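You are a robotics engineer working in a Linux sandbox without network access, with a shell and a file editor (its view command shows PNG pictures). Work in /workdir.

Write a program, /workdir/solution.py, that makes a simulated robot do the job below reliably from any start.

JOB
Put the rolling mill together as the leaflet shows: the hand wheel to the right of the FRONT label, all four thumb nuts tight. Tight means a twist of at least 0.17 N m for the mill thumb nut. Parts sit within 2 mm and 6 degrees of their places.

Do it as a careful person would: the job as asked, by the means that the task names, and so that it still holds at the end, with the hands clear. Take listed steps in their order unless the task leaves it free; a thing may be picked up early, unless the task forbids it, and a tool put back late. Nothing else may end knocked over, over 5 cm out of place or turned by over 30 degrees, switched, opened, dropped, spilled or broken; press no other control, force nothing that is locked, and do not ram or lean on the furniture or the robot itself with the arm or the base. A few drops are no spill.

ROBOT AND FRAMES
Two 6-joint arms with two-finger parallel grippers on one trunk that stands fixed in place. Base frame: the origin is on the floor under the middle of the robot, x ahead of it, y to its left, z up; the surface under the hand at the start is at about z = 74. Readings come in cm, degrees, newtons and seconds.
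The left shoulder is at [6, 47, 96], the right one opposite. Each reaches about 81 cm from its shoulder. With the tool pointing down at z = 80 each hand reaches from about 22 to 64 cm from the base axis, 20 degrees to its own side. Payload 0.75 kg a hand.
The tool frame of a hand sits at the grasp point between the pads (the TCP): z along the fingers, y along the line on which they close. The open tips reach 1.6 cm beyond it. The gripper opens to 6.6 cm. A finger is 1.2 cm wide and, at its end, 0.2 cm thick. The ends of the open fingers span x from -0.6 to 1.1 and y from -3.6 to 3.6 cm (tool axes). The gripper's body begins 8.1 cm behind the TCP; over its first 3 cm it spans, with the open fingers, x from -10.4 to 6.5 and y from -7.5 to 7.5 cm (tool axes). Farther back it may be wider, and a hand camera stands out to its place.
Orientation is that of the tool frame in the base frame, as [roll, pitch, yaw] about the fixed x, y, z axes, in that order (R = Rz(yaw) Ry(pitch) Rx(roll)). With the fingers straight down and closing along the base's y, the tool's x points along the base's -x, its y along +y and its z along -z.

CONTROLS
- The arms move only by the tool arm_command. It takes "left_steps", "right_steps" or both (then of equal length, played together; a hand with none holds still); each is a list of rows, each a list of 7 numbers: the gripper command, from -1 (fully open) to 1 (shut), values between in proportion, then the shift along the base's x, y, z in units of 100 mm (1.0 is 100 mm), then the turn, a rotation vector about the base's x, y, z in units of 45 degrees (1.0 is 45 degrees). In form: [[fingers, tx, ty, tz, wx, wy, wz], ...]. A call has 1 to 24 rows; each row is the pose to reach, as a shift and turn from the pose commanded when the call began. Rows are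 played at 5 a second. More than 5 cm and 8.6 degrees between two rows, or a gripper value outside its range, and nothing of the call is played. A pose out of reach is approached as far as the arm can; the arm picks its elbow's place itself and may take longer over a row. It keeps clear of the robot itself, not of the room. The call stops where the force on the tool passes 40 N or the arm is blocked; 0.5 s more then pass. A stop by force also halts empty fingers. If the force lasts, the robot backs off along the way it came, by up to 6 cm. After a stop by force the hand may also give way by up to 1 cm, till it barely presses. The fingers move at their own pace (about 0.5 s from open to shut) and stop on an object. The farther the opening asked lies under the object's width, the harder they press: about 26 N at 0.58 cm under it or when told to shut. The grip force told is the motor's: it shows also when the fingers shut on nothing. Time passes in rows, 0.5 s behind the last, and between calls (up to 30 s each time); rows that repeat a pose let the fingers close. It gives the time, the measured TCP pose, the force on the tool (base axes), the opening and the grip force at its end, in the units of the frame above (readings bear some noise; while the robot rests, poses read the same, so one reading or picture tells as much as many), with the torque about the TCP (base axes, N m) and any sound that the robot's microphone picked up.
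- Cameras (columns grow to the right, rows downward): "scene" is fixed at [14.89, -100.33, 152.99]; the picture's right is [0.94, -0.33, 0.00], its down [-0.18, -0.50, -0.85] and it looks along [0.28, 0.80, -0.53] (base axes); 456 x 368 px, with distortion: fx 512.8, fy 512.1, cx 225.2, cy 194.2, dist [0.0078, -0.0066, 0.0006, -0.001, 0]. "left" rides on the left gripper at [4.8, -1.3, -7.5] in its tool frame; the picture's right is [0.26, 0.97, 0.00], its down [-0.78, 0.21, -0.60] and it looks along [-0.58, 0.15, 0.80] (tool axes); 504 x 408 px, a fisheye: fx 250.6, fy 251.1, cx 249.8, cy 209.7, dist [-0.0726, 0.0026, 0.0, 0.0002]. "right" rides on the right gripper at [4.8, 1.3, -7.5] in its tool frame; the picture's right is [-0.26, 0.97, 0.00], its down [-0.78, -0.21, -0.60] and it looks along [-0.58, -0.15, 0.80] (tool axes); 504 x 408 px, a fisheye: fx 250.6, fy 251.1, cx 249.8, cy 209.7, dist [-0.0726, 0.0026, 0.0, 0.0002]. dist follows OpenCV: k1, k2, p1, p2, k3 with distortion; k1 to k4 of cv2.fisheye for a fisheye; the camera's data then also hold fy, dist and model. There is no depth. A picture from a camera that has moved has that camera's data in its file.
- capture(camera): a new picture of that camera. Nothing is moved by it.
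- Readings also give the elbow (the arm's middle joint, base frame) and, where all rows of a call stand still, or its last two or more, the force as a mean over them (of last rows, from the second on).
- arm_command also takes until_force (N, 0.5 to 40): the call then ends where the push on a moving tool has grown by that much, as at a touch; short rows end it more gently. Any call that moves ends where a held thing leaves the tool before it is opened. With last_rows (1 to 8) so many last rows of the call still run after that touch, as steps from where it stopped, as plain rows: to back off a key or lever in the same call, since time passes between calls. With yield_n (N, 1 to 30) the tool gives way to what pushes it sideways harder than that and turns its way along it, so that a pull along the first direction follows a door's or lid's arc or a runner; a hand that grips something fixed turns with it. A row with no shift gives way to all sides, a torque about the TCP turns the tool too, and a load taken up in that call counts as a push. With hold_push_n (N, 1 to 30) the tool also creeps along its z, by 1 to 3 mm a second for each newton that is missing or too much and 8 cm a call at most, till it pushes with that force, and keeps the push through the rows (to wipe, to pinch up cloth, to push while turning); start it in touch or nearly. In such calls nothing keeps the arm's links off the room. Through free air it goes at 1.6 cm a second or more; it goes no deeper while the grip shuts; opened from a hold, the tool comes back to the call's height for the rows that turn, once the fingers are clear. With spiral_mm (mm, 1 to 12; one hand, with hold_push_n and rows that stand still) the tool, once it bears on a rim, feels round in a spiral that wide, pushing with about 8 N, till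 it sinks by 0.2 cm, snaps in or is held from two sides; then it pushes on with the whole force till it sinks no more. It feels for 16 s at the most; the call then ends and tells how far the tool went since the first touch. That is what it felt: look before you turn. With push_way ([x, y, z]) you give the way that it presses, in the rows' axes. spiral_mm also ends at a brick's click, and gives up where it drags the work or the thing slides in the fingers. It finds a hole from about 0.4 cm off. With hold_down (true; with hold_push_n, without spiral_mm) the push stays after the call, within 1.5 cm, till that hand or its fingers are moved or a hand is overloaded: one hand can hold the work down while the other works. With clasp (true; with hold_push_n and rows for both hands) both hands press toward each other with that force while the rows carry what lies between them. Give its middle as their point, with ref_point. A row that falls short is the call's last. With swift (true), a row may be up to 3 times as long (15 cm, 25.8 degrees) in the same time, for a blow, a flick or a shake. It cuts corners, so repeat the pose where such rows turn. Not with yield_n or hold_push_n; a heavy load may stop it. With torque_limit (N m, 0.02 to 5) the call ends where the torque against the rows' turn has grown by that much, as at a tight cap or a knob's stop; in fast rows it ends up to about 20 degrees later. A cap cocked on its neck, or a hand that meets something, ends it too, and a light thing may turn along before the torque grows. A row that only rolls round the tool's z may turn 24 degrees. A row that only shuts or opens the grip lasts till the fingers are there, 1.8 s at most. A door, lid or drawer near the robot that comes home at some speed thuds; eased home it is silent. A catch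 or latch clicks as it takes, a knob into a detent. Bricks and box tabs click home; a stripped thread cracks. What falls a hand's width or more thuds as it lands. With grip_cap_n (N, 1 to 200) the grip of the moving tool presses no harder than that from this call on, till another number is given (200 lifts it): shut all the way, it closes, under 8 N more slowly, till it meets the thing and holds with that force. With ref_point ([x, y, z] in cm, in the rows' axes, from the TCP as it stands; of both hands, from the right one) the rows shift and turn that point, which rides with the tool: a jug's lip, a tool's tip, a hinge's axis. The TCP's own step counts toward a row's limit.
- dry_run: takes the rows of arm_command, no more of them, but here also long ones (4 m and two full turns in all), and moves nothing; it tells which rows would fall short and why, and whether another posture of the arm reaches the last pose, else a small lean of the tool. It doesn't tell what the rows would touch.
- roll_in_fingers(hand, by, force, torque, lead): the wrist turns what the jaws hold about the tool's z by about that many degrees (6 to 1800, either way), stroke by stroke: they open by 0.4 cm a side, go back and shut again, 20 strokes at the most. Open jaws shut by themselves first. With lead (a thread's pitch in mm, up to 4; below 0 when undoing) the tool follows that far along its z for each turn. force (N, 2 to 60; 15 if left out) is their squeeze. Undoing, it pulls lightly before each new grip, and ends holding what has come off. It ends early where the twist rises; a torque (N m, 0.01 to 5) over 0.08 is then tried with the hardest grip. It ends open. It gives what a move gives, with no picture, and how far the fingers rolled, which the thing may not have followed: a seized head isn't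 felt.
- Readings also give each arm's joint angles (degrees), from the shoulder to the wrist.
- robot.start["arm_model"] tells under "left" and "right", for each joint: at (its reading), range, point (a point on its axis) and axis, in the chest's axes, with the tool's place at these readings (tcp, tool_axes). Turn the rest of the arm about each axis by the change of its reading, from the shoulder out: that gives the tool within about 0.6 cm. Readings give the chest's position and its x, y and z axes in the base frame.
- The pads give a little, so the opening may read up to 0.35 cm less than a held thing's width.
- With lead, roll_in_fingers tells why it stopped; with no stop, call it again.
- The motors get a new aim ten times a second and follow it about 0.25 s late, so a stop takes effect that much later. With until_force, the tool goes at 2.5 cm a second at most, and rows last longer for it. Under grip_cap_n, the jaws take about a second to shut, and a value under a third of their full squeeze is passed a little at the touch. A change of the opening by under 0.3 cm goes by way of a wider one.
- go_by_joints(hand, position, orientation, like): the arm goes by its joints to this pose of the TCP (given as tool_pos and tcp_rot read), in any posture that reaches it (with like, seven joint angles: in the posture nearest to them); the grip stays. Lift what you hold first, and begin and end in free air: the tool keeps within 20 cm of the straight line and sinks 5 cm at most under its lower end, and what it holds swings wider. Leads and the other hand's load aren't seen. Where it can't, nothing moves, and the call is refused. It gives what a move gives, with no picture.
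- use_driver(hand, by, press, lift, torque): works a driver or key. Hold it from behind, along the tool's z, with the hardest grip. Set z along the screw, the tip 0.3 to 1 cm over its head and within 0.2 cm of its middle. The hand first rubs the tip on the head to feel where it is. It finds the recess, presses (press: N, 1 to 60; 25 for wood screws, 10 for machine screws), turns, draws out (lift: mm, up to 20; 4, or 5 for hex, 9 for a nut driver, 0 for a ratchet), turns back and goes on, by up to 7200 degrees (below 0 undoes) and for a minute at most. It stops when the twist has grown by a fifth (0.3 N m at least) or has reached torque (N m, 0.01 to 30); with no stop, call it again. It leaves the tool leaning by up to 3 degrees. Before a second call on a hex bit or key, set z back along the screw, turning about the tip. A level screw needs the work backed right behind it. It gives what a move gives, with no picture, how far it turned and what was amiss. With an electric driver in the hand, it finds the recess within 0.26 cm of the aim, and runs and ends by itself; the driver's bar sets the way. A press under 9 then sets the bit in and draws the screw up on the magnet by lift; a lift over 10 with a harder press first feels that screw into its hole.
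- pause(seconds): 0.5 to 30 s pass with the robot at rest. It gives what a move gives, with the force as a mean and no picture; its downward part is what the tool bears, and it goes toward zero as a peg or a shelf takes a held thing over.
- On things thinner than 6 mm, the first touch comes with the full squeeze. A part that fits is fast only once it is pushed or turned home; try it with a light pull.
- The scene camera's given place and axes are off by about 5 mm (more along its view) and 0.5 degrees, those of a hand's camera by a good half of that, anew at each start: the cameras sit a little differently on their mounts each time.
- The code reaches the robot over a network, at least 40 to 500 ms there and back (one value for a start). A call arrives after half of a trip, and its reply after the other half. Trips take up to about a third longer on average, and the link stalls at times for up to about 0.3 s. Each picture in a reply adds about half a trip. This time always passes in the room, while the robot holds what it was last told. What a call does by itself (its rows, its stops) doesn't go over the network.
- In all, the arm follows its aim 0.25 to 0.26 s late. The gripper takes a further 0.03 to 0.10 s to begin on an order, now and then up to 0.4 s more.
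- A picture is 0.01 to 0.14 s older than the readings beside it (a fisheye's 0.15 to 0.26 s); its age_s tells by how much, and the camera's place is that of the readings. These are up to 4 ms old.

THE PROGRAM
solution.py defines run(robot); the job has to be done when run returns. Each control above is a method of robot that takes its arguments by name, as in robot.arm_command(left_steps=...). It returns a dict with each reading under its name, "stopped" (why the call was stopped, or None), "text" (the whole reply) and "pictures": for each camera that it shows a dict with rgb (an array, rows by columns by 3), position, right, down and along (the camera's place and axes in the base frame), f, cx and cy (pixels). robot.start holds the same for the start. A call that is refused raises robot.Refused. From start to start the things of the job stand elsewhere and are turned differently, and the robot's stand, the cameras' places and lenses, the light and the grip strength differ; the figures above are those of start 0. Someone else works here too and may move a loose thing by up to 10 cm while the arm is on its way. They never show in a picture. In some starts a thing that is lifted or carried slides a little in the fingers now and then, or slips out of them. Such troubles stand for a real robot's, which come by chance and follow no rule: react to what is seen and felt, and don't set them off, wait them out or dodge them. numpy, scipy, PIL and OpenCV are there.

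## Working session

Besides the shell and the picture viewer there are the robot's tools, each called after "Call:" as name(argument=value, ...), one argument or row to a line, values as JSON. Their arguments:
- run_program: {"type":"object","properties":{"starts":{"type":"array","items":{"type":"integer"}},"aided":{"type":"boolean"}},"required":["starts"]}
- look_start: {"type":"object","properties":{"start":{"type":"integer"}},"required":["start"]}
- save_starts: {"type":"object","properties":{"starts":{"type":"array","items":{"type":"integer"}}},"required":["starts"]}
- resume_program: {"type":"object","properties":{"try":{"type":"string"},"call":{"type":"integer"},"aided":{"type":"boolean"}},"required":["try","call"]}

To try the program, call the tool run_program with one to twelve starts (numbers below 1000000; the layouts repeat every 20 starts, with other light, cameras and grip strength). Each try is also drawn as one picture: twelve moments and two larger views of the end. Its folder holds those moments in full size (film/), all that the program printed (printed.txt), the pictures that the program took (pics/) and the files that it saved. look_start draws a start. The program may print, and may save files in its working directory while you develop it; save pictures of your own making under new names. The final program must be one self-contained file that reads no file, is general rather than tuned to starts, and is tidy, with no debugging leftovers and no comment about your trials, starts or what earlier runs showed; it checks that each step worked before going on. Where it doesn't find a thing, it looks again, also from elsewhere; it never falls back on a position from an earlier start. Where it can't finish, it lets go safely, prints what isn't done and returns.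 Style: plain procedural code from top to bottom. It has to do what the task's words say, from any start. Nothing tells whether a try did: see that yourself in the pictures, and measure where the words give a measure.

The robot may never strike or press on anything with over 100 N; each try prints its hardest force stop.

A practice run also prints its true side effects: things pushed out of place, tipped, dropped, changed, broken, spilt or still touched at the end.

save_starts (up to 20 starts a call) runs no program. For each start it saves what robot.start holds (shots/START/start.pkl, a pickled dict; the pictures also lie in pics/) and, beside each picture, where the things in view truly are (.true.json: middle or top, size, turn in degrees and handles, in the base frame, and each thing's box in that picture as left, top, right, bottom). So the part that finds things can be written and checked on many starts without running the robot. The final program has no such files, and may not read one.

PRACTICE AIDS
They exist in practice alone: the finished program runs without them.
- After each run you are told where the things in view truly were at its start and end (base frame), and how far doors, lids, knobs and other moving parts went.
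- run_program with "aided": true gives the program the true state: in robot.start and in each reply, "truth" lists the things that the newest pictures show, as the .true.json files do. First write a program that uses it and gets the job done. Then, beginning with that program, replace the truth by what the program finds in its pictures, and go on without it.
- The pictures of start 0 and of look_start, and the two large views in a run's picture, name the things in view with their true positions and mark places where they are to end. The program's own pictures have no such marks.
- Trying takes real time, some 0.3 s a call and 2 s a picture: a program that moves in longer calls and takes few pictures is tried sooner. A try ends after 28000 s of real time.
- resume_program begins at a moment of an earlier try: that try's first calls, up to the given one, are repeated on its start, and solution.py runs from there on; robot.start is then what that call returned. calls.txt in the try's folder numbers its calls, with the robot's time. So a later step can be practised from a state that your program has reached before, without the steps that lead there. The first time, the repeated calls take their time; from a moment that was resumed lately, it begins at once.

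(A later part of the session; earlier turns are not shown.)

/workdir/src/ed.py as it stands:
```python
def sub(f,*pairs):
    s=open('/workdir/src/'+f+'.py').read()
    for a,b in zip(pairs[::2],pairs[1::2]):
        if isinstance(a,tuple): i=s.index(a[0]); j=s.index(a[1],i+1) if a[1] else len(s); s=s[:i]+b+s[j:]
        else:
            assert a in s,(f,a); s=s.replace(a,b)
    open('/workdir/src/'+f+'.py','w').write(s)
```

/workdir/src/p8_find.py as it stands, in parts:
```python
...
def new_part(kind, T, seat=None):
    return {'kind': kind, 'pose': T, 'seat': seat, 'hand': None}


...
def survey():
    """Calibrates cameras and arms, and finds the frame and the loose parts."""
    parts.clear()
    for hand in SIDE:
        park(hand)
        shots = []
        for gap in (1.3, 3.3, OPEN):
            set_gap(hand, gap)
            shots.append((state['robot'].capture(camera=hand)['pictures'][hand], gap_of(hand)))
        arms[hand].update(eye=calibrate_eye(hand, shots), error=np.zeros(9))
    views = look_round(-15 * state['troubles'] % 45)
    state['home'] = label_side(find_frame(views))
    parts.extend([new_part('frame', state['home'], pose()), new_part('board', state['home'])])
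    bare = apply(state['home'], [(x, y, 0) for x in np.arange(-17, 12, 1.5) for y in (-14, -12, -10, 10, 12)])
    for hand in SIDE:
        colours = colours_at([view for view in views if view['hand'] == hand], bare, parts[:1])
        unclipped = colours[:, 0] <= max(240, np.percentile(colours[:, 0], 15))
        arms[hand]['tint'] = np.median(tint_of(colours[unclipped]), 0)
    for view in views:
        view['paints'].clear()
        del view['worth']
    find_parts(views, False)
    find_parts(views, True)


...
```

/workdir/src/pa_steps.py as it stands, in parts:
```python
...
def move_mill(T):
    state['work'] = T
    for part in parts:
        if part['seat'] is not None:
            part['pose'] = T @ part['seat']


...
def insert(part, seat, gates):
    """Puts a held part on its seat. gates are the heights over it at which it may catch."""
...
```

```bash
cd /workdir && cat src/pa_steps.py; cat src/off.py src/show.py src/t16.py
```

```text
# ---------------------------------------------------------------- picking up and setting down

def level_slack(T, across, height, tilt, spin):
    """The covariance, in a part's own axes, of errors that are given in the room's axes."""
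    R = np.kron(np.eye(2), T[:3, :3])
    return R.T @ slack_of((across, across, height), (tilt, tilt, spin)) @ R


def backed_off(T, distance):
    """A tool pose moved up along the faces of its fingers."""
    return pose(distance * unit(Z - T[2, 1] * T[:3, 1])) @ T


def held_pose(part):
    return tool(part['hand']) @ part['held']


def lose(part, why):
    """Gives a part up for lost, so that it will be looked for."""
    if part['hand']:
        part['pose'], arms[part['hand']]['load'], state['dropped'] = held_pose(part), None, True
    state['last seen'][part['kind']] = part['pose']
    forget(part)
    raise Trouble(f'the {part["kind"]} {why}')


def see_held(part, view, radius):
    """Finds how a part sits in the fingers. Tells how well it is seen."""
    guess = held_pose(part)
    tips = inv(part['held']) @ pose(TIPS)
    carry = np.kron(np.eye(2), tips[:3, :3])
    carry[:3, 3:] = np.cross(tips[:3, 3], tips[:3, :3].T).T
    slack = carry @ slack_of((0.05 + 0.3 * radius, 0.08, 0.05 + 0.2 * radius), (1.5, 2 + 6 * radius, 2 + 3 * radius)) @ carry.T
    found = locate(view, part['kind'], guess, slack, radius, neighbours(guess[:3, 3], part))
    note('  held %.2f' % found['score'], brief(inv(tips) @ inv(guess) @ found['pose'] @ tips), gap_of(part['hand']))  # dev
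    part.update(pose=found['pose'], held=inv(tool(part['hand'])) @ found['pose'])
    return found['score']


def reach_for(hand, T, width):
    set_gap(hand, width + PLAY)
    slide(hand, backed_off(T, 0.25))
    settle(hand, T, TIPS, 0.1, 0.13)


def pick(part, hand, grip, width):
    park(OTHER[hand])
    arms[hand]['gap'] = OPEN
    travel(hand, backed_off(part['pose'] @ grip, 4.5))
    found = locate(look(hand), part['kind'], part['pose'], level_slack(part['pose'], 0.5, 0.15, 2, 5), 1.0,
                   neighbours(part['pose'][:3, 3], part))
    note('  pick %.2f' % found['score'], brief(found['pose']), brief(inv(part['pose']) @ found['pose']))  # dev
    if found['score'] < 0.22:
        lose(part, 'is not where it was')
    part.update(pose=found['pose'], taken=found['pose'])
    reach_for(hand, part['pose'] @ grip, width)
    set_gap(hand, 0)
    if not 0.55 * width < gap_of(hand) < width + 0.7:
        note('  gap', gap_of(hand), width)  # dev
        set_gap(hand, width + PLAY)
        lose(part, 'was missed')
    part.update(hand=hand, width=width, held=inv(tool(hand)) @ part['pose'])
    part['held'][1, 3] = inv(grip)[1, 3]
    arms[hand]['load'] = part
    slide(hand, raised(tool(hand), 3))
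    if see_held(part, look(hand), 0.5) < 0.2:
        raise Trouble(f'the {part["kind"]} sits badly in the fingers')


def let_go(part, play, distance):
    hand = part['hand']
    part['hand'] = arms[hand]['load'] = None
    set_gap(hand, gap_of(hand) + play)
    slide(hand, backed_off(tool(hand), distance))


def set_down(part, T):
    hand = part['hand']
    travel(hand, raised(T, 1.6) @ inv(part['held']))
    slide(hand, raised(T, 0.6) @ inv(part['held']))
    for height in (-0.1, -0.45):
        if (held_pose(part) - T)[2, 3] > 0.25:
            slide(hand, raised(T, height) @ inv(part['held']), 0.6, free=False)
    part['pose'] = pose((*held_pose(part)[:2, 3], T[2, 3]), T[:3, :3])
    note('  down', brief(inv(T) @ held_pose(part)))  # dev
    let_go(part, PLAY, 4.5)


# ---------------------------------------------------------------- putting parts into the mill

def move_mill(T):
    state['work'] = T
    for part in parts:
        if part['seat'] is not None:
            part['pose'] = T @ part['seat']


def see_mill(view, radius=0.0):
    """Corrects the pose of the mill by a view of all that is built so far."""
    built = [part for part in parts if part['seat'] is not None]
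    SHAPES['mill'] = {'edges': np.vstack([moved(part['seat'], SHAPES[part['kind']]['edges']) for part in built
                                          if part['kind'] not in BLOCKS + ROLLERS]),
                      'faces': [f for part in built for f in faces_in(part['seat'], SHAPES[part['kind']]['faces'])],
                      'corners': SHAPES['frame']['corners']}
    others = [part for part in neighbours(state['work'][:3, 3]) if part['seat'] is None]
    found = locate(view, 'mill', state['work'], slack_of(0.3 + radius / 2, (0.4, 0.4, 1 + 3 * radius)), radius, others)
    note('  mill %.2f %d' % (found['score'], found['count']), brief(inv(state['work']) @ found['pose']))  # dev
    if found['score'] < 0.25:
        raise Trouble('the mill is not where it was')
    move_mill(found['pose'])


def off_seat(part, seat):
    """How far a held part is from its seat, in the mill's axes."""
    return (inv(state['work']) @ held_pose(part) - seat)[:3, 3]


def over_seat(part, seat, height):
    """The tool pose that holds a part at a height over its seat."""
    return state['work'] @ raised(seat, height) @ inv(part['held'])


def foot_of(part, seat):
    """The point of a held part that goes in first, in the tool frame."""
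    return apply(part['held'], seat[2, :3] * (SHAPES[part['kind']]['corners'] @ seat[2, :3]).min())


def line_up(part, seat, height):
    """Brings a held part to a height over its seat, by sight."""
    hand = part['hand']
    for tries in range(4):
        view = look(hand)
        see_held(part, view, 0.0 if tries else 0.4)
        see_mill(view, 0.0 if tries else 0.6)
        note('  line', off_seat(part, seat), turn_of((inv(state['work']) @ held_pose(part) @ inv(seat))[:3, :3]) / DEG)  # dev
        if np.all(abs(off_seat(part, seat) - (height + 0.45) * Z) < (0.3, 0.3, 0.45)):
            break
        slide(hand, over_seat(part, seat, height + 0.45))
    lower(part, seat, height)
    settle(hand, over_seat(part, seat, height), foot_of(part, seat), 0.035, 0.17)
    note('  line', off_seat(part, seat))  # dev


def lower(part, seat, height):
    """Aims a held part at a height over its seat. Tells how far it stays above that."""
    hand, T = part['hand'], over_seat(part, seat, height)
    q = joints_at(hand, T)
    if abs(q[0] - joints(hand)[0]) < 0.25 * DEG:
        q[0] = joints(hand)[0]
    follow(hand, [trimmed(hand, q, T, foot_of(part, seat))[0]], 0.7, free=False)
    note('  lower %.2f' % height, off_seat(part, seat), state['reading'][hand + '_force'], gap_of(hand))  # dev
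    return off_seat(part, seat)[2] - height


def feel(part, seat, radius):
    """Rubs a held part round in a widening spiral, by the wrist, so that it finds its way in."""
    hand, q, foot = part['hand'], joints(part['hand']), foot_of(part, seat)
    middle, aims = over_seat(part, seat, off_seat(part, seat)[2]), []
    pivot = pose(apply(middle, foot))
    for share in [*np.linspace(0, 1, 23), 0]:
        angle = 6 * np.pi * share
        sway = pose(radius * share ** 0.7 * turn(Z * angle)[0], turn(Z * 1.5 * DEG * np.sin(1.4 * angle)))
        wrist = trimmed(hand, q, pivot @ sway @ inv(pivot) @ middle, foot)[0] - arms[hand]['lags'].mean(0)
        aims.append(np.r_[arms[hand]['aim'][:3], wrist[3:]])
    play(hand, aims)
    note('  feel', off_seat(part, seat), state['reading'][hand + '_force'], gap_of(hand))  # dev


def sink(part, seat, heights, radius):
    """Lowers a held part through heights, feeling for the way where it is held up. Tells whether it got there."""
    for height in heights:
        if lower(part, seat, height) > 0.33:
            feel(part, seat, radius)
            if off_seat(part, seat)[2] - height > 0.25:
                return False
    return True


def insert(part, seat, gates):
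    """Puts a held part on its seat. gates are the heights over it at which it may catch."""
    hand = part['hand']
    travel(hand, over_seat(part, seat, gates[0] + 1.6))
    for radius in (0.2, 0.25, 0.35) * 2:
        for gate, next_gate in zip(gates, gates[1:] + (-0.2,)):
            if gate == gates[0] or part['kind'] in ROLLERS:
                line_up(part, seat, gate + 0.3)
            count = int((gate - next_gate - 0.8) / 1.5 + 1.8)
            if not sink(part, seat, np.linspace(gate - 0.5, next_gate + 0.35, count), radius):
                break
        else:
            lower(part, seat, -0.3)
            if off_seat(part, seat)[2] < 0.25:
                part.update(seat=seat, pose=state['work'] @ seat)
                let_go(part, LET_GO, max(gates[0], 3))
                return
        note('RETRY')  # dev
        slide(hand, over_seat(part, seat, gates[0] + 0.9), 1.2, free=False)
        regain_aim(hand)
    raise Trouble(f'the {part["kind"]} does not go in')


def sits_on(T, seat):
    actual = inv(state['work']) @ T
    return np.all(abs(actual - seat)[:3, 3] < 0.3) and length(turn_of((actual @ inv(seat))[:3, :3])) < 8 * DEG


def check_seated(part, hand):
    """Looks whether a part that was just let go sits on its seat, and notes how it does."""
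    set_gap(hand, OPEN if part['kind'] not in ROLLERS else 4.5)
    view, seat, part['seat'] = look(hand), part['seat'], None
    see_mill(view)
    found = locate(view, part['kind'], state['work'] @ seat, slack_of(0.15, 3), 0, neighbours(part['pose'][:3, 3], part))
    actual = inv(state['work']) @ found['pose']
    shift, twisted = (actual - seat)[:3, 3], turn_of((actual @ inv(seat))[:3, :3])
    note('  SEATED %.2f %d' % (found['score'], found['count']), shift, twisted / DEG, true_of(part))  # dev
    part['seat'] = pose(seat[:3, 3] + np.clip(shift, -0.07, 0.07) * [1, 1, 0], turn(twisted * Z) @ seat[:3, :3])
    move_mill(state['work'])


def loose(kind):
    """The loose part of a kind that lies nearest to the mill."""
    if missing(kind):
        search(kind)
    return min((part for part in parts if part['kind'] == kind and part['seat'] is None),
               key=lambda part: length((part['pose'] - state['work'])[:3, 3]))


def clear_ground(ground, spared=None):
    """Sets aside the small parts that lie on some ground. Tells whether there were any."""
    state['lane'] = ground
    in_the_way = [part for part in parts if is_small(part) and part is not spared
                  and cKDTree(ground).query(footprint(part['kind'], part['pose']))[0].min() < 1.1]
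    for part in in_the_way:
        seats = next(seats for kind, seats, _ in STEPS if kind == part['kind'])
        hand, grip, width, goal, _ = plan(part, seats, aside=True)
        pick(part, hand, grip, width)
        set_down(part, goal)
    state['lane'] = ground[:0]
    return bool(in_the_way)


def mount(kind, seats, gates):
    part = loose(kind)
    part['seat'] = next((seat for seat in seats if sits_on(part['pose'], seat)), None)
    if part['seat'] is not None:
        return
    for _ in range(7):
        hand, grip, width, goal, seat = plan(part, seats)
        if seat is not None:
            pick(part, hand, grip, width)
            insert(part, seat, gates)
            return check_seated(part, hand)
        if not clear_ground(footprint(kind, goal), part):
            pick(part, hand, grip, width)
            set_down(part, goal)
    raise Trouble(f'the {kind} cannot be brought to the mill')


# ---------------------------------------------------------------- tightening the nuts

NUT_POINT = np.array([0.35, 0.0, 1.48])
NUT_DOWN = 12.08
# Twists in N m: that which tells that a nut is down, that with which it is tightened, and that which it must then bear.
SNUG, FIRM, TIGHT = 0.12, 0.3, 0.19


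def rolled(hand, stud, roll, height=11.95):
    """The upright tool pose with the fingertips round a stud at a height and the last joint at a roll."""
    T = state['work'] @ pose((*stud, height), turn(np.pi * Y))
    ahead = (roll - joints_at(hand, T)[5] + np.pi) % (2 * np.pi) - np.pi
    return T @ spun(Z * SIDE[hand] * ahead) @ pose(-NUT_POINT)


def roll_to(hand, stud, roll, pace, **options):
    """Rolls the fingers round a stud, while the rest of the wrist keeps them centred on it."""
    q, aim, aims = joints(hand), arms[hand]['aim'], []
    for angle in np.linspace(aim[5], roll, int(abs(roll - aim[5]) / pace) + 2)[1:]:
        wrist = trimmed(hand, np.r_[q[:5], angle], rolled(hand, stud, angle), NUT_POINT)[0] - arms[hand]['lags'].mean(0)
        aims.append(np.r_[aim[:3], wrist[3:5], angle])
    play(hand, aims, swift=pace > 8 * DEG, **options)


def twist(hand, stud, start, by, limit):
    """Grips a nut at a roll and turns it on, both in degrees. Tells whether its twist rose to the limit."""
    first, last = SIDE[hand] * DEG * np.array([start, start + by])
    roll_to(hand, stud, first, 23.8 * DEG)
    settle(hand, rolled(hand, stud, first), NUT_POINT, 0.1, 0.2)
    set_gap(hand, 0)
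    if not 1.9 < gap_of(hand) < 2.7:
        set_gap(hand, 3.6)
        raise Trouble('a nut was missed')
    roll_to(hand, stud, last, by / 13.9 * DEG, torque_limit=limit)
    note('  twist', limit, gap_of(hand), state['reading'][hand + '_finger_force'], round(SIDE[hand] * joints(hand)[5] / DEG - start), apply(inv(state['work']) @ tool(hand), NUT_POINT) - (*stud, 12))  # dev
    met = 'torque' in (state['reading']['stopped'] or '')
    set_gap(hand, 3.6)
    if not arms[hand]['sure']:
        regain_aim(hand)
        slide(hand, rolled(hand, stud, joints(hand)[5]), free=False)
    return met


def tighten(stud):
    nut = min((part for part in parts if part['kind'] == 'nut' and part['seat'] is not None),
              key=lambda part: length(part['seat'][:2, 3] - stud))
    hand = min(SIDE, key=lambda h: length(nut['pose'][:3, 3] - SHOULDER[h]))
    park(OTHER[hand])
    arms[hand]['gap'] = 4.0
    travel(hand, rolled(hand, stud, -165 * DEG * SIDE[hand], 15))
    see_mill(look(hand), 0.6)
    slide(hand, rolled(hand, stud, -165 * DEG * SIDE[hand], 12.1))
    for _ in range(14):
        if twist(hand, stud, -165, 330, SNUG):
            twist(hand, stud, -150, 20, FIRM)
            if twist(hand, stud, -140, 14, TIGHT):
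                break
    else:
        raise Trouble('a nut does not come tight')
    slide(hand, raised(tool(hand), 3))
    nut['seat'] = pose((*stud, NUT_DOWN))
    check_seated(nut, hand)
from t9 import *
import dev
dev.brief=brief; dev.BASE=[0]; dev.LOG=[]
def ck(run,st,name):
    a,s,p,n=pickle.load(open(glob.glob(f'/workdir/runs/{run:03d}_start{st}*/ck_{name}.pkl')[0],'rb')); arms.update(a); state.update(s); parts[:]=p; return n
def numbered(run,st):
    L=load(run,str(st)+'*'); return {i+1:e for i,e in enumerate(L)}
def moves(run,st,base,a,b,h='left'):
    L=numbered(run,st)
    for n in range(a,b+1):
        e=L[n-base]; r=e['r']
        if e['kind']=='move': print(n,r['clock'],len(e['k'].get(h+'_steps',[])),r[h+'_tool_pos'],r[h+'_force'],r[h+'_wrist_torque'],r[h+'_finger_gap'],r[h+'_finger_force'],r[h+'_joint angles'][-1])
# show.py RUN START "call numbers" [size] [crop margin]
from dev import *
D=pickle.load(open(glob.glob(f'/workdir/runs/{int(sys.argv[1]):03d}_start{sys.argv[2]}*/draw.pkl')[0],'rb')); G={}
for v,r in D: G.setdefault(v['n'],(v,[]))[1].append(r)
ix=[max(k for k in G if k<=i) for i in eval('['+sys.argv[3]+']')]; size=int(sys.argv[4]) if len(sys.argv)>4 else 400
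sheet([draw(*G[i],crop=int(sys.argv[5]) if len(sys.argv)>5 else 15,size=size) for i in ix],min(len(ix),1600//size),'a.png',ix)
# dry planning on true layouts
from t9 import *
import dev
dev.brief=brief
def guess_tilt(t,T):
    if t['kind'] in ROLLERS or t['tilt']<2: return T
    c=[k for k in CAL if k%20==s]
    if t['kind']=='yoke': return pose(T[:3,3]+.2*Z,[f[1] for f in CAL[c[0]]['found'] if f[0]=='yoke'][0][:3,:3]) if c else pose((*T[:2,3],77.2),T[:3,:3])
    if t['tilt']>60: return T@spun(X*np.pi/2)
    p=T[:3,3]-state['home'][:3,3]; up=[X,-X,Y,-Y][np.argmin(abs(np.r_[p[0]+19.3,p[0]-12.8,p[1]+30,p[1]-30]))]
    return pose(T[:3,3],turn(np.cross(up,Z)*t['tilt']*DEG)@T[:3,:3])
for s in eval(sys.argv[1]):
    N=[]; dev.note=(lambda *a:N.append(a)) if len(sys.argv)<3 else (lambda *a:(N.append(a),print(*a))); t0=time.time()
    for h in SIDE: arms[h]=dict(error=np.zeros(9))
    state['home']=pose(true_F(s)); parts[:]=[new_part('frame',state['home'],pose()),new_part('board',state['home'])]+[new_part(t['kind'],guess_tilt(t,true_pose(t))) for t in layout(s) if t['kind']!='frame']
    W=state['work']=work_place(); out=[]
    def done(p,T,seat=None):
        out.append('%s%s%s(%s)'%(p['kind'][:2],N[-1][4][0].upper(),'' if seat is None else '!',N[-1][3][5:] if seat is None else N[-1][6].split()[2])); p['pose'],p['seat']=T,seat
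    dev.pick=dev.check_seated=lambda *a:0; dev.set_down=done; dev.insert=lambda p,seat,g:done(p,W@seat,seat)
    clear_ground(lane_to(W)); out=[str(len(out))+'|']; move_mill(W)
    for st in STEPS:
        try: mount(*st)
        except Trouble: out.append('FAIL'); done(loose(st[0]),W@st[1][0],st[1][0])
    print(s,W[:2,3],' '.join(o for o in out if '!' not in o or int(o[5:-1])>25),round(time.time()-t0),flush=True)
```

View /workdir/start0/pics/000_scene.png

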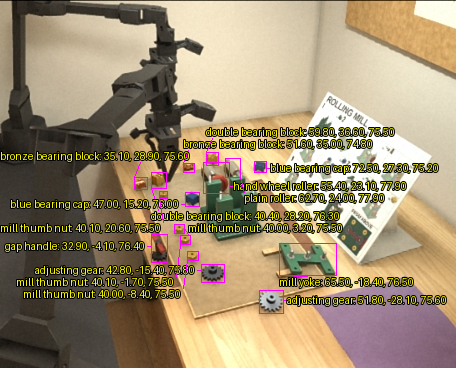

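```bash
cd /workdir && cat src/ed.py && python - <<'E'
import sys; sys.path.insert(0,'src')
from ed import sub
sub('p8_find.py',"new_part('board', state['home'])])\n","new_part('board', state['home'])])\n    move_mill(state['home'])\n")
E
grep -n "move_mill" src/p8_find.py
```

```text
def sub(f,*pairs):
    s=open('/workdir/src/'+f+'.py').read()
    for a,b in zip(pairs[::2],pairs[1::2]):
        if isinstance(a,tuple): i=s.index(a[0]); j=s.index(a[1],i+1) if a[1] else len(s); s=s[:i]+b+s[j:]
        else:
            assert a in s,(f,a); s=s.replace(a,b)
    open('/workdir/src/'+f+'.py','w').write(s)Traceback (most recent call last):
  File "<stdin>", line 3, in <module>
  File "/workdir/src/ed.py", line 2, in sub
    s=open('/workdir/src/'+f+'.py').read()
      ~~~~^^^^^^^^^^^^^^^^^^^^^^^^^
FileNotFoundError: [Errno 2] No such file or directory: '/workdir/src/p8_find.py.py'
```

```bash
cd /workdir && python - <<'E'
import sys; sys.path.insert(0,'src')
from ed import sub
sub('p8_find',"new_part('board', state['home'])])\n","new_part('board', state['home'])])\n    move_mill(state['home'])\n")
E
grep -n "move_mill" src/p8_find.py
```

```text
235:    move_mill(state['home'])
```

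Call:
run_program(
  starts=[20,44,51,43],
  aided=true,
)

```text
start 20: the program ran to its end; ended at 294 s after 167 calls; force stops 0; side effects: mill frame was pushed out of place; picture: runs/023_start20/film.png
truly, at the start (base frame, cm): bronze bearing block middle [35.1, 28.9, 75.6], turned -172.0 degrees; bronze bearing block middle [51.6, 34.9, 74.8], turned 74.0 degrees; hand wheel roller middle [55.4, 23.1, 77.9], turned -90.0 degrees; double bearing block middle [40.4, 28.2, 76.3], turned 121.0 degrees; double bearing block middle [59.8, 36.6, 75.5], turned -94.0 degrees; plain roller middle [62.7, 24.0, 77.9], turned -90.0 degrees; blue bearing cap middle [47.0, 15.2, 76.0], turned 28.0 degrees; blue bearing cap middle [72.6, 27.3, 75.2], turned -128.0 degrees; mill yoke middle [65.5, -18.4, 76.5], turned 170.0 degrees; adjusting gear middle [42.8, -15.4, 75.8], turned -89.0 degrees; adjusting gear middle [51.8, -28.1, 75.6], turned 18.0 degrees; gap handle middle [32.9, -4.1, 76.4], turned 97.0 degrees; mill thumb nut middle [40.1, 20.6, 75.5], turned 104.0 degrees; mill thumb nut middle [40.0, 3.2, 75.5], turned -90.0 degrees; mill thumb nut middle [40.1, -1.7, 75.5], turned -130.0 degrees; mill thumb nut middle [40.0, -8.4, 75.5], turned -90.0 degrees
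truly, at the end (base frame, cm): bronze bearing block middle [35.1, 28.9, 75.6], turned -172.0 degrees; bronze bearing block middle [51.6, 34.9, 74.8], turned 74.0 degrees; hand wheel roller middle [55.4, 23.2, 77.9], turned -90.0 degrees; double bearing block middle [40.4, 28.2, 76.3], turned 121.0 degrees; double bearing block middle [59.8, 36.6, 75.5], turned -94.0 degrees; plain roller middle [62.6, 24.0, 77.9], turned -90.0 degrees; blue bearing cap middle [48.1, 22.9, 76.0], turned 30.0 degrees; blue bearing cap middle [72.6, 27.3, 75.2], turned -128.0 degrees; mill yoke middle [65.5, -18.4, 76.5], turned 170.0 degrees; adjusting gear middle [42.8, -15.4, 75.8], turned -89.0 degrees; adjusting gear middle [51.8, -28.1, 75.6], turned 18.0 degrees; gap handle middle [32.9, -4.1, 76.4], turned 97.0 degrees; mill thumb nut middle [40.1, 20.6, 75.5], turned 104.0 degrees; mill thumb nut middle [50.5, -14.3, 75.5], turned -148.0 degrees; mill thumb nut middle [49.1, -20.4, 75.5], turned 172.0 degrees; mill thumb nut middle [40.0, -8.4, 75.5], turned -90.0 degrees
Trying again, because the mill is not where it was.
Trying again, because the cap was missed.
Trying again, because the nut was missed.
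Trying again, because the mill is not where it was.
Trying again, because the mill is not where it was.
Trying again, because the mill is not where it was.
Not done: drawing the frame near, mounting a bronze, mounting a bronze, mounting a wheel, mounting a double, mounting a double, mounting a roller, mounting a cap, mounting a cap, mounting a yoke, mounting a nut, mounting a nut, mounting a nut, mounting a nut, tightening a nut, tightening a nut, tightening a nut, tightening a nut, mounting a gear, mounting a gear, mounting a handle, putting the mill back.

start 44: the program ran to its end; ended at 1138 s after 805 calls; force stops 0; side effects: mill frame was pushed out of place; picture: runs/023_start44/film.png
truly, at the start (base frame, cm): bronze bearing block middle [30.1, 32.3, 75.6], turned 133.0 degrees; bronze bearing block middle [63.0, 33.2, 75.2], turned 178.0 degrees; hand wheel roller middle [50.4, 28.1, 77.9], turned -90.0 degrees; double bearing block middle [56.1, 39.7, 75.9], turned -73.0 degrees; double bearing block middle [26.9, 25.7, 75.5], turned 3.0 degrees; plain roller middle [57.7, 29.0, 77.9], turned -90.0 degrees; blue bearing cap middle [54.5, -3.4, 76.0], turned -120.0 degrees; blue bearing cap middle [30.2, 39.6, 75.6], turned -61.0 degrees; mill yoke middle [47.8, -22.4, 76.3], turned -79.0 degrees; adjusting gear middle [29.5, 10.9, 75.7], turned -85.0 degrees; adjusting gear middle [27.6, -3.8, 75.4], turned 66.0 degrees; gap handle middle [34.1, -17.4, 77.2], turned 53.0 degrees; mill thumb nut middle [34.9, 16.8, 75.5], turned -148.0 degrees; mill thumb nut middle [35.0, 8.2, 75.5], turned -90.0 degrees; mill thumb nut middle [35.0, 2.4, 75.5], turned -90.0 degrees; mill thumb nut middle [35.0, -3.4, 75.5], turned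 -90.0 degrees
truly, at the end (base frame, cm): bronze bearing block middle [41.9, 7.9, 79.0], turned 92.0 degrees; bronze bearing block middle [42.6, 29.2, 75.6], turned -150.0 degrees; hand wheel roller middle [50.4, 28.1, 77.9], turned -90.0 degrees; double bearing block middle [56.1, 39.7, 75.9], turned -74.0 degrees; double bearing block middle [26.9, 25.7, 75.5], turned 3.0 degrees; plain roller middle [57.7, 29.0, 77.9], turned -90.0 degrees; blue bearing cap middle [54.5, -3.4, 76.0], turned -120.0 degrees; blue bearing cap middle [30.2, 39.6, 75.6], turned -62.0 degrees; mill yoke middle [47.8, -22.4, 76.3], turned -79.0 degrees; adjusting gear middle [29.4, 10.9, 75.7], turned -85.0 degrees; adjusting gear middle [27.5, -3.8, 75.4], turned 66.0 degrees; gap handle middle [34.1, -17.4, 77.2], turned 53.0 degrees; mill thumb nut middle [35.2, 24.8, 75.5], turned -120.0 degrees; mill thumb nut middle [46.7, 29.7, 75.5], turned -1.0 degrees; mill thumb nut middle [39.6, -7.9, 75.5], turned -120.0 degrees; mill thumb nut middle [35.0, -3.4, 75.5], turned -90.0 degrees
Trying again, because the bronze does not go in.
Trying again, because the bronze was missed.
Trying again, because the bronze was missed.
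Trying again, because the bronze does not go in.
Trying again, because the bronze does not go in.
Trying again, because the bronze does not go in.
Trying again, because the bronze does not go in.
Not done: mounting a bronze, mounting a wheel, mounting a double, mounting a double, mounting a roller, mounting a cap, mounting a cap, mounting a yoke, mounting a nut, mounting a nut, mounting a nut, mounting a nut, tightening a nut, tightening a nut, tightening a nut, tightening a nut, mounting a gear, mounting a gear, mounting a handle, putting the mill back.

start 51: the program ran to its end; ended at 304 s after 156 calls; force stops 0; side effects: none; picture: runs/023_start51/film.png
truly, at the start (base frame, cm): bronze bearing block middle [29.1, 19.7, 75.4], turned 162.0 degrees; bronze bearing block middle [34.6, 17.0, 75.6], turned -23.0 degrees; hand wheel roller middle [50.4, 23.1, 77.9], turned -90.0 degrees; double bearing block middle [28.0, 4.3, 75.5], turned -156.0 degrees; double bearing block middle [59.2, 6.9, 76.3], turned -16.0 degrees; plain roller middle [57.7, 24.0, 77.9], turned -90.0 degrees; blue bearing cap middle [50.5, 34.8, 75.6], turned 121.0 degrees; blue bearing cap middle [35.3, 27.5, 76.0], turned -141.0 degrees; mill yoke middle [48.9, -28.2, 76.3], turned 105.0 degrees; adjusting gear middle [61.3, -15.6, 75.8], turned 88.0 degrees; adjusting gear middle [27.6, -15.4, 75.4], turned -123.0 degrees; gap handle middle [60.0, -24.4, 77.2], turned -66.0 degrees; mill thumb nut middle [36.4, 11.5, 75.5], turned 53.0 degrees; mill thumb nut middle [35.0, 3.2, 75.5], turned -90.0 degrees; mill thumb nut middle [36.2, -3.4, 75.5], turned -75.0 degrees; mill thumb nut middle [36.0, -11.8, 75.5], turned 167.0 degrees
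truly, at the end (base frame, cm): bronze bearing block middle [29.2, 19.5, 75.4], turned 164.0 degrees; bronze bearing block middle [32.8, -6.9, 75.6], turned 2.0 degrees; hand wheel roller middle [50.4, 23.1, 77.9], turned -90.0 degrees; double bearing block middle [28.0, 4.3, 75.5], turned -156.0 degrees; double bearing block middle [59.2, 6.9, 76.3], turned -16.0 degrees; plain roller middle [57.7, 24.0, 77.9], turned -90.0 degrees; blue bearing cap middle [50.5, 34.8, 75.6], turned 121.0 degrees; blue bearing cap middle [35.3, 27.5, 76.0], turned -141.0 degrees; mill yoke middle [48.9, -28.2, 76.3], turned 106.0 degrees; adjusting gear middle [61.3, -15.6, 75.8], turned 88.0 degrees; adjusting gear middle [27.6, -15.4, 75.4], turned -123.0 degrees; gap handle middle [60.0, -24.4, 77.2], turned -66.0 degrees; mill thumb nut middle [41.0, 21.5, 75.5], turned 114.0 degrees; mill thumb nut middle [42.4, -14.3, 75.5], turned -120.0 degrees; mill thumb nut middle [46.9, -10.0, 75.5], turned 15.0 degrees; mill thumb nut middle [36.0, -11.8, 75.5], turned 167.0 degrees
Trying again, because the mill is not where it was.
Trying again, because the mill is not where it was.
Trying again, because the mill is not where it was.
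Trying again, because the mill is not where it was.
Trying again, because the mill is not where it was.
Trying again, because the mill is not where it was.
Not done: drawing the frame near, mounting a bronze, mounting a bronze, mounting a wheel, mounting a double, mounting a double, mounting a roller, mounting a cap, mounting a cap, mounting a yoke, mounting a nut, mounting a nut, mounting a nut, mounting a nut, tightening a nut, tightening a nut, tightening a nut, tightening a nut, mounting a gear, mounting a gear, mounting a handle, putting the mill back.

start 43: the program ran to its end; ended at 456 s after 248 calls; force stops 0; side effects: mill frame was pushed out of place; picture: runs/023_start43/film.png
truly, at the start (base frame, cm): bronze bearing block middle [43.0, 37.7, 74.8], turned 54.0 degrees; bronze bearing block middle [44.9, 18.8, 75.6], turned 0.0 degrees; hand wheel roller middle [55.4, 23.1, 77.9], turned -90.0 degrees; double bearing block middle [34.6, 24.4, 76.0], turned 75.0 degrees; double bearing block middle [50.5, 41.6, 75.5], turned -24.0 degrees; plain roller middle [62.7, 24.0, 77.9], turned -90.0 degrees; blue bearing cap middle [35.4, -1.7, 76.0], turned -163.0 degrees; blue bearing cap middle [68.5, 20.4, 75.6], turned -28.0 degrees; mill yoke middle [62.9, -13.3, 77.1], turned 6.0 degrees; adjusting gear middle [33.7, -13.9, 75.5], turned -3.0 degrees; adjusting gear middle [50.2, -32.5, 75.0], turned -44.0 degrees; gap handle middle [46.8, -22.3, 77.2], turned 95.0 degrees; mill thumb nut middle [38.1, 14.1, 75.5], turned -27.0 degrees; mill thumb nut middle [39.4, 5.1, 75.5], turned -38.0 degrees; mill thumb nut middle [40.0, -2.6, 75.5], turned -90.0 degrees; mill thumb nut middle [40.0, -8.4, 75.5], turned -90.0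 degrees
truly, at the end (base frame, cm): bronze bearing block middle [43.0, 37.7, 74.8], turned 54.0 degrees; bronze bearing block middle [46.5, 24.9, 75.6], turned -154.0 degrees; hand wheel roller middle [55.3, 23.1, 77.9], turned -90.0 degrees; double bearing block middle [34.6, 24.4, 76.0], turned 75.0 degrees; double bearing block middle [50.5, 41.6, 75.5], turned -24.0 degrees; plain roller middle [62.6, 24.0, 77.9], turned -90.0 degrees; blue bearing cap middle [48.0, -11.3, 76.0], turned 90.0 degrees; blue bearing cap middle [68.5, 20.4, 75.6], turned -28.0 degrees; mill yoke middle [62.9, -13.3, 77.1], turned 5.0 degrees; adjusting gear middle [33.6, -13.9, 75.5], turned -3.0 degrees; adjusting gear middle [50.2, -32.5, 75.0], turned -44.0 degrees; gap handle middle [46.8, -22.3, 77.2], turned 95.0 degrees; mill thumb nut middle [37.0, -4.3, 75.5], turned 29.0 degrees; mill thumb nut middle [41.8, -15.7, 75.5], turned -93.0 degrees; mill thumb nut middle [52.1, -17.3, 75.5], turned -119.0 degrees; mill thumb nut middle [40.0, -8.4, 75.5], turned -90.0 degrees
Trying again, because the bronze was missed.
Trying again, because the bronze was missed.
Trying again, because the bronze was missed.
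Trying again, because the bronze was missed.
Trying again, because the bronze was missed.
Trying again, because the bronze was missed.
Not done: mounting a bronze, mounting a bronze, mounting a wheel, mounting a double, mounting a double, mounting a roller, mounting a cap, mounting a cap, mounting a yoke, mounting a nut, mounting a nut, mounting a nut, mounting a nut, tightening a nut, tightening a nut, tightening a nut, tightening a nut, mounting a gear, mounting a gear, mounting a handle, putting the mill back.
```

```bash
cd /workdir && ./lg 23 20 40 200
```

```text
[53 64s] frame .6 15 .75 [53.69 2.61 74.8 0. 0. -.13]
[56 70s] label 20 20 2.1739690721649483
[56 71s] find wheel False .44 [55.16 23.66 77.46 -1.58 -8.87 .28]
[56 72s] find yoke False .57 [65.09 -18.9 76.45 8.63 8.35 79.63]
[56 72s] find handle False .39 [32.41 -4.55 76.38 .49 .31 96.32]
[56 73s] find gear False .3 [42.26 -15.85 75.86 -2.22 -.09 .06]
[56 73s] find gear False .26 [51.33 -28.68 75.27 12.16 .43 -4.79]
[56 73s] find gear False .05 [69.29 -29.59 74.99 6.56 2.68 -1.05]
[56 73s] find gear False .07 [21.84 11.4 75.47 1.6 6.08 -3.2]
[56 73s] find gear False .07 [22.8 25.52 76.04 -7.25 -1.42 14.87]
[56 74s] find gear False .13 [77.3 -20.94 75.93 -9.04 -2.65 10.94]
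[56 74s] find cap False .59 [46.62 14.96 76.1 -.39 -1.13 118.52]
[56 76s] find cap False .49 [72.2 27.16 75.17 -3.75 -6.03 142.84]
[56 78s] find bronze False .49 [34.78 28.63 75.73 -.7 2.59 98.29]
[56 80s] find bronze False .45 [51.28 34.71 74.92 .5 -1.01 164.16]
[56 81s] find nut False .17 [58.63 36.12 75.04 .62 -3.43 1.2]
[56 81s] find nut False .13 [40.3 27.69 75.02 -7.78 1.87 .77]
[56 81s] find nut False .66 [39.63 2.83 75.36 -4.67 -2.63 -2.73]
[56 81s] find nut False .45 [39.69 -2.05 75.32 2.64 -1.15 -1.53]
[56 81s] find nut False .39 [39.58 -8.75 75.43 .2 .14 -.24]
[56 81s] find nut False .44 [39.58 20.53 75.44 8.61 6.39 4.57]
[56 83s] find double False .46 [59.44 36.3 75.49 .05 -1. -4.55]
[56 84s] find double False .53 [39.97 27.85 76.42 .67 -.29 30.81]
[56 85s] find roller False .49 [62.42 23.7 77.87 -.89 6.21 -.85]
[61 102s] find gear True .44 [42.29 -15.83 75.81 -.57 -.07 22.76]
[65 108s] find gear True .38 [51.24 -28.59 75.54 12.44 -2.13 17.44]
[65 109s] CHECKPOINT 0 cpu 18 clock 115.9
[65 110s] plan cap [46.62 14.96 76. -.39 -1.13 118.52] cost 13.1 left [47.79 22.63 75.97 0. 0. 120.] lean 15 15 2.45 5
[68 115s] pick .73 [46.63 14.95 76.07 .09 -.1 118.34] [-.01 -.01 .06 .94 .1 -.19]
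[73 120s] held .66 [-0. 0. -.03 .01 -.66 .04] 2.44
[76 124s] down [-.04 -.02 .11 -.13 .21 -.14]
[78 127s] plan nut [39.63 2.83 75.56 -4.67 -2.63 -2.73] cost 10.2 right [50.05 -14.88 75.5 0. 0. -60.] lean 6 10 2.35 25
[81 132s] pick .40 [39.64 2.69 75.62 -2.59 -2.81 -2.75] [.02 -.14 .05 2.08 -.12 -.07]
[87 137s] held .65 [-.12 -0. -.01 -.79 -3.09 .76] 2.23
[90 143s] down [-.03 .01 .12 .07 .11 -.07]
[92 147s] plan nut [39.69 -2.05 75.53 2.64 -1.15 -1.53] cost 10.3 right [48.53 -20.87 75.5 0. 0. -60.] lean 3 0 2.35 24
[94 150s] pick .48 [39.71 -2.15 75.63 1.08 -.73 -1.52] [.02 -.09 .1 -1.57 .4 .02]
[103 156s] held .64 [-.05 -.01 -.03 -.51 3.11 .02] 2.23
[106 160s] down [.05 .05 .13 -.02 -.07 -.04]
[108 162s] post 12.175577073583007 left [-5.15 4.2 4.73 166.3 0. 68.88] 45.0000000000573 [array([55., 46., 82., -65., 39., -80.]), array([66., 29., 117., -80., 40., -48.])]
[112 167s] mill .47 382 [-.06 -.01 .09 -.21 -.07 -.35]
[116 174s] shove [-.91 .11] [-.24 .31 -.12] [17.7, -16.7, -9.2] 1.78
[117 176s] shove [-.47 -.35] [.23 .32 -.66] [17.6, -14.1, -10.5] 1.78
[118 179s] shove [-.56 -.35] [.5 .5 -.92] [18.4, -14.8, -11.5] 1.78
[119 181s] shove [-.33 -.29] [.81 .58 -1.31] [17.3, -11.2, -12.0] 1.78
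[120 184s] shove [-.2 -.09] [.9 .56 -1.49] [18.4, -13.5, -4.7] 1.81
[121 186s] shove [.09 .11] [.81 .33 -1.39] [16.0, -12.3, -5.3] 1.81
[122 188s] !! arm_command ["left hand out of reach, approached as far as the arm can: row 2 (row 2: the arm would meet the robot's body; short by .8 cm and .0 degrees)"]
[122 188s] shove [-1.42 .93] [.64 .36 -1.66] [16.2, -10.7, -2.5] 1.81
[123 190s] !! arm_command ["left hand out of reach, approached as far as the arm can: row 1 (row 1: the arm would meet the robot's body; short by .7 cm and .0 degrees)"]
[123 190s] shove [-1.42 .92] [.64 .46 -1.65] [17.0, -12.8, -4.6] 1.81
[124 191s] !! arm_command ["left hand out of reach, approached as far as the arm can: row 1 (row 1: the arm would meet the robot's body; short by .7 cm and .0 degrees)"]
[124 191s] shove [-1.4 .92] [.64 .46 -1.65] [16.6, -11.9, -5.0] 1.81
[129 198s] mill .14 288 [.94 -1.23 .58 .41 -.68 1.79]
[129 198s] TROUBLE the mill is not where it was
[130 204s] plan cap [47.83 22.6 75.97 0. 0. 120.] cost 5.2 left [47.8 25.63 75.97 0. 0. 150.] lean 15 15 2.45 4
[132 208s] pick .59 [47.79 22.59 75.99 -.15 .19 119.92] [.01 .04 .01 .07 .18 -.08]
[140 217s] gap .0 2.45
[141 218s] TROUBLE the cap was missed
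[142 221s] plan nut [39.58 20.53 75.63 8.61 6.39 4.57] cost 5.1 left [47.14 25.63 75.5 -0. -0. -120.] lean 9 15 2.35 18
[145 226s] pick .55 [39.72 20.26 75.62 5.79 5.38 5.37] [.12 -.28 .05 -2.9 -.84 .71]
[153 233s] gap .0 2.35
[154 234s] TROUBLE the nut was missed
[155 236s] post 12.110457860781393 left [-5.15 4.2 4.73 166.3 0. 68.88] 45.0000000000573 [array([65., 31., 114., -79., 40., -51.]), array([60., 28., 120., -87., 37., -46.])]
[158 244s] mill .08 312 [.9 .13 .35 -.21 -.05 -.21]
[158 244s] TROUBLE the mill is not where it was
[159 246s] post 12.110457860781393 left [-5.15 4.2 4.73 166.3 0. 68.88] 45.0000000000573 [array([65., 31., 114., -79., 40., -51.]), array([60., 28., 120., -87., 37., -46.])]
[161 249s] mill .08 344 [.83 .15 .18 -.46 -.35 -.84]
[161 249s] TROUBLE the mill is not where it was
[162 252s] post 12.110457860781393 left [-5.15 4.2 4.73 166.3 0. 68.88] 45.0000000000573 [array([65., 31., 114., -79., 40., -51.]), array([60., 28., 120., -87., 37., -46.])]
[164 254s] mill .08 336 [.75 .36 -.04 .1 -.27 -1.57]
[164 254s] TROUBLE the mill is not where it was
[164 254s] GAVE UP 1
```

```bash
cd /workdir && ./lg 23 51 120 200; echo; ./lg 23 43 120 260
```

```text
[120 209s] held .63 [.02 0. -.13 .4 5.17 .2] 2.2
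[123 216s] down [-.04 .01 .16 .17 .23 -.35]
[125 219s] post 12.15902460250145 left [-5.15 4.2 4.73 166.3 0. 68.88] 45.0000000000573 [array([60., 42., 90., -69., 41., -70.]), array([71., 31., 114., -77., 43., -49.])]
[128 226s] mill .53 390 [-.26 -.2 .18 -.3 .35 -.55]
[132 234s] shove [-.83 -.06] [-.45 .31 -.1] [16.8, -16.8, -12.5] 1.79
[133 237s] shove [-.7 -.35] [.08 .44 -.74] [16.5, -14.6, -10.7] 1.79
[134 241s] shove [-.55 -.38] [.56 .35 -1.43] [16.6, -13.9, -10.4] 1.79
[135 245s] !! arm_command ["left hand out of reach, approached as far as the arm can: row 3 (row 3: the arm would meet the robot's body; short by .7 cm and .0 degrees)"]
[135 245s] shove [-1.44 .2] [.66 .23 -1.72] [17.3, -12.4, -11.0] 1.79
[136 248s] !! arm_command ["left hand out of reach, approached as far as the arm can: row 1 (row 1: the arm would meet the robot's body; short by .7 cm and .0 degrees)"]
[136 248s] shove [-3.58 1.24] [.46 .16 -1.62] [16.3, -12.0, -10.6] 1.79
[137 250s] !! arm_command ["left hand out of reach, approached as far as the arm can: row 1 (row 1: the arm would meet the robot's body; short by .7 cm and .0 degrees)"]
[137 250s] shove [-3.57 1.24] [.46 .16 -1.62] [15.6, -12.4, -12.3] 1.79
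[138 253s] shove [-3.09 .88] [-.14 .29 -1.21] [15.0, -14.2, -12.8] 1.79
[143 267s] mill .10 223 [.29 1.31 -.11 -.31 -.15 -1.17]
[143 267s] TROUBLE the mill is not where it was
[144 272s] post 12.126826647807542 left [-5.15 4.2 4.73 166.3 0. 68.88] 45.0000000000573 [array([67., 33., 110., -77., 42., -53.]), array([71., 31., 114., -77., 43., -49.])]
[145 273s] !! arm_command ['left hand out of reach, approached as far as the arm can: row 3 (row 3: the arm is stretched; short by 1.6 cm and .0 degrees)']
[146 274s] mill .07 197 [.33 -.2 .83 -.06 .17 2.4]
[146 274s] TROUBLE the mill is not where it was
[146 274s] post 12.126826647807542 left [-5.15 4.2 4.73 166.3 0. 68.88] 45.0000000000573 [array([67., 33., 110., -77., 42., -53.]), array([71., 31., 114., -77., 43., -49.])]
[147 276s] !! arm_command ['left hand out of reach, approached as far as the arm can: row 1 (row 1: the arm is stretched; short by 1.9 cm and .0 degrees)']
[148 277s] mill .06 207 [-.25 0. -.3 .22 -.01 .84]
[148 277s] TROUBLE the mill is not where it was
[148 277s] post 12.126826647807542 left [-5.15 4.2 4.73 166.3 0. 68.88] 45.0000000000573 [array([67., 33., 110., -77., 42., -53.]), array([71., 31., 114., -77., 43., -49.])]
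[149 278s] !! arm_command ['left hand out of reach, approached as far as the arm can: row 1 (row 1: the arm is stretched; short by 1.8 cm and .0 degrees)']
[150 279s] mill .06 208 [.18 -.28 .59 .04 .08 1.74]
[150 279s] TROUBLE the mill is not where it was
[150 279s] post 12.126826647807542 left [-5.15 4.2 4.73 166.3 0. 68.88] 45.0000000000573 [array([67., 33., 110., -77., 42., -53.]), array([71., 31., 114., -77., 43., -49.])]
[151 280s] !! arm_command ['left hand out of reach, approached as far as the arm can: row 1 (row 1: the arm is stretched; short by 3.1 cm and 1.0 degrees)']
[152 281s] mill .06 215 [-.05 -.32 .42 -.12 .14 1.42]
[152 281s] TROUBLE the mill is not where it was
[152 281s] post 12.126826647807542 left [-5.15 4.2 4.73 166.3 0. 68.88] 45.0000000000573 [array([67., 33., 110., -77., 42., -53.]), array([71., 31., 114., -77., 43., -49.])]
[153 282s] !! arm_command ['left hand out of reach, approached as far as the arm can: row 1 (row 1: the arm is stretched; short by 3.0 cm and 1.0 degrees)']
[154 283s] mill .06 215 [-.21 -.36 .19 -.09 -.3 -.3]
[154 283s] TROUBLE the mill is not where it was
[154 283s] GAVE UP 1
[155 285s] !! arm_command ['left hand out of reach, approached as far as the arm can: row 1 (row 1: the arm is stretched; short by 1.8 cm and 5.0 degrees)']

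[124 193s] held .61 [-.05 0. -.14 1.52 -2.25 -1.48] 2.3
[127 197s] down [-.11 -.16 .09 -.21 .19 -.06]
[129 200s] post 12.183515782827172 left [-5.15 4.2 4.73 166.3 0. 68.88] 45.0000000000573 [array([54., 46., 82., -64., 40., -79.]), array([65., 29., 117., -80., 41., -47.])]
[132 204s] mill .50 410 [-.23 .05 .04 -.09 .1 -.2]
[136 212s] shove [-.87 .13] [-.39 .64 -.04] [18.0, -17.5, -10.9] 1.79
[137 214s] shove [-.58 -.3] [-.04 .63 -.38] [18.6, -16.3, -11.4] 1.79
[138 217s] shove [-.49 -.37] [.48 .61 -.79] [19.4, -15.7, -11.7] 1.79
[139 220s] shove [-.36 -.35] [.55 .61 -1.05] [17.4, -13.2, -11.7] 1.79
[140 224s] shove [-.1 -.15] [.83 .5 -1.32] [17.0, -11.5, -11.5] 1.79
[141 228s] shove [.03 .07] [.79 .6 -1.37] [17.6, -12.3, -12.2] 1.79
[142 231s] !! arm_command ["left hand out of reach, approached as far as the arm can: row 3 (row 3: the arm would meet the robot's body; short by .6 cm and .0 degrees)"]
[142 231s] shove [-.69 .58] [.68 .69 -1.35] [16.9, -12.0, -12.9] 1.79
[143 233s] !! arm_command ["left hand out of reach, approached as far as the arm can: row 1 (row 1: the arm would meet the robot's body; short by .3 cm and .0 degrees)"]
[143 233s] shove [-.67 .57] [.58 .69 -1.35] [17.4, -11.5, -13.3] 1.79
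[144 236s] !! arm_command ["left hand out of reach, approached as far as the arm can: row 1 (row 1: the arm would meet the robot's body; short by .4 cm and .0 degrees)"]
[144 236s] shove [-.65 .56] [.58 .69 -1.35] [16.5, -12.5, -12.8] 1.79
[149 246s] mill .57 363 [.94 -.52 .05 -.06 .15 .69]
[149 246s] mill .57 363 [-.01 0. 0. 0. .04 0.]
[149 246s] SHOVED [41.68 8.84 74.85 -.06 .19 .69] [40.09 9.92 74.8 0. 0. 0.]
[149 246s] CHECKPOINT 1 cpu 24 clock 269.4
[149 246s] plan bronze [46.76 24.42 75.58 0. 0. -60.] cost 1.3 left seat lean 10 10 2.45 3
[152 256s] pick .69 [46.73 24.35 75.65 -1.18 1.2 -59.93] [.05 -.06 .07 -1.54 .43 .07]
[160 272s] gap .2 2.45
[161 276s] TROUBLE the bronze was missed
[167 288s] below bronze .33 [46.58 24.89 75.33 10.93 16.42 -61.65]
[167 289s] find bronze False .65 [46.41 25.02 75.65 .08 1.15 116.23]
[167 289s] plan bronze [46.41 25.02 75.61 .08 1.15 116.23] cost .7 left seat lean 1 0 2.45 3
[169 294s] pick .68 [46.53 24.97 75.67 1.53 1.17 116.51] [-.11 -.09 .06 .65 -1.01 .29]
[177 308s] gap .0 2.45
[178 310s] TROUBLE the bronze was missed
[184 323s] below bronze .65 [46.4 25.01 75.64 -.15 1.42 116.28]
[184 323s] plan bronze [46.4 25.01 75.64 -.15 1.42 116.28] cost .7 left seat lean 6 5 2.45 3
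[186 327s] pick .68 [46.52 24.96 75.64 1.3 1.04 116.56] [-.09 -.08 0. .37 -1.19 .3]
[194 343s] gap .0 2.45
[195 344s] TROUBLE the bronze was missed
[201 355s] below bronze .64 [46.38 24.98 75.64 .03 1.39 116.11]
[201 355s] plan bronze [46.38 24.98 75.64 .03 1.39 116.11] cost .7 left seat lean 6 5 2.45 3
[203 360s] pick .67 [46.46 24.9 75.67 1.22 1.1 116.2] [-.11 -.04 .03 .32 -.97 .11]
[211 373s] gap .0 2.45
[212 374s] TROUBLE the bronze was missed
[218 385s] below bronze .64 [46.36 24.96 75.66 -.11 1.44 116.13]
[218 385s] plan bronze [46.36 24.96 75.66 -.11 1.44 116.13] cost .6 left seat lean 6 5 2.45 3
[220 389s] pick .65 [46.47 24.92 75.67 1.51 1.29 116.59] [-.08 -.08 .01 .6 -1.21 .48]
[228 404s] gap .0 2.45
[229 405s] TROUBLE the bronze was missed
[235 418s] below bronze .64 [46.4 24.95 75.63 -.19 1.21 116.48]
[235 418s] plan bronze [46.4 24.95 75.63 -.19 1.21 116.48] cost .7 left seat lean 1 0 2.45 3
[237 422s] pick .67 [46.47 24.9 75.68 1.99 1.37 116.79] [-.08 -.05 .04 1.06 -1.48 .34]
[245 434s] gap .0 2.45
[246 436s] TROUBLE the bronze was missed
[246 436s] GAVE UP 2
```

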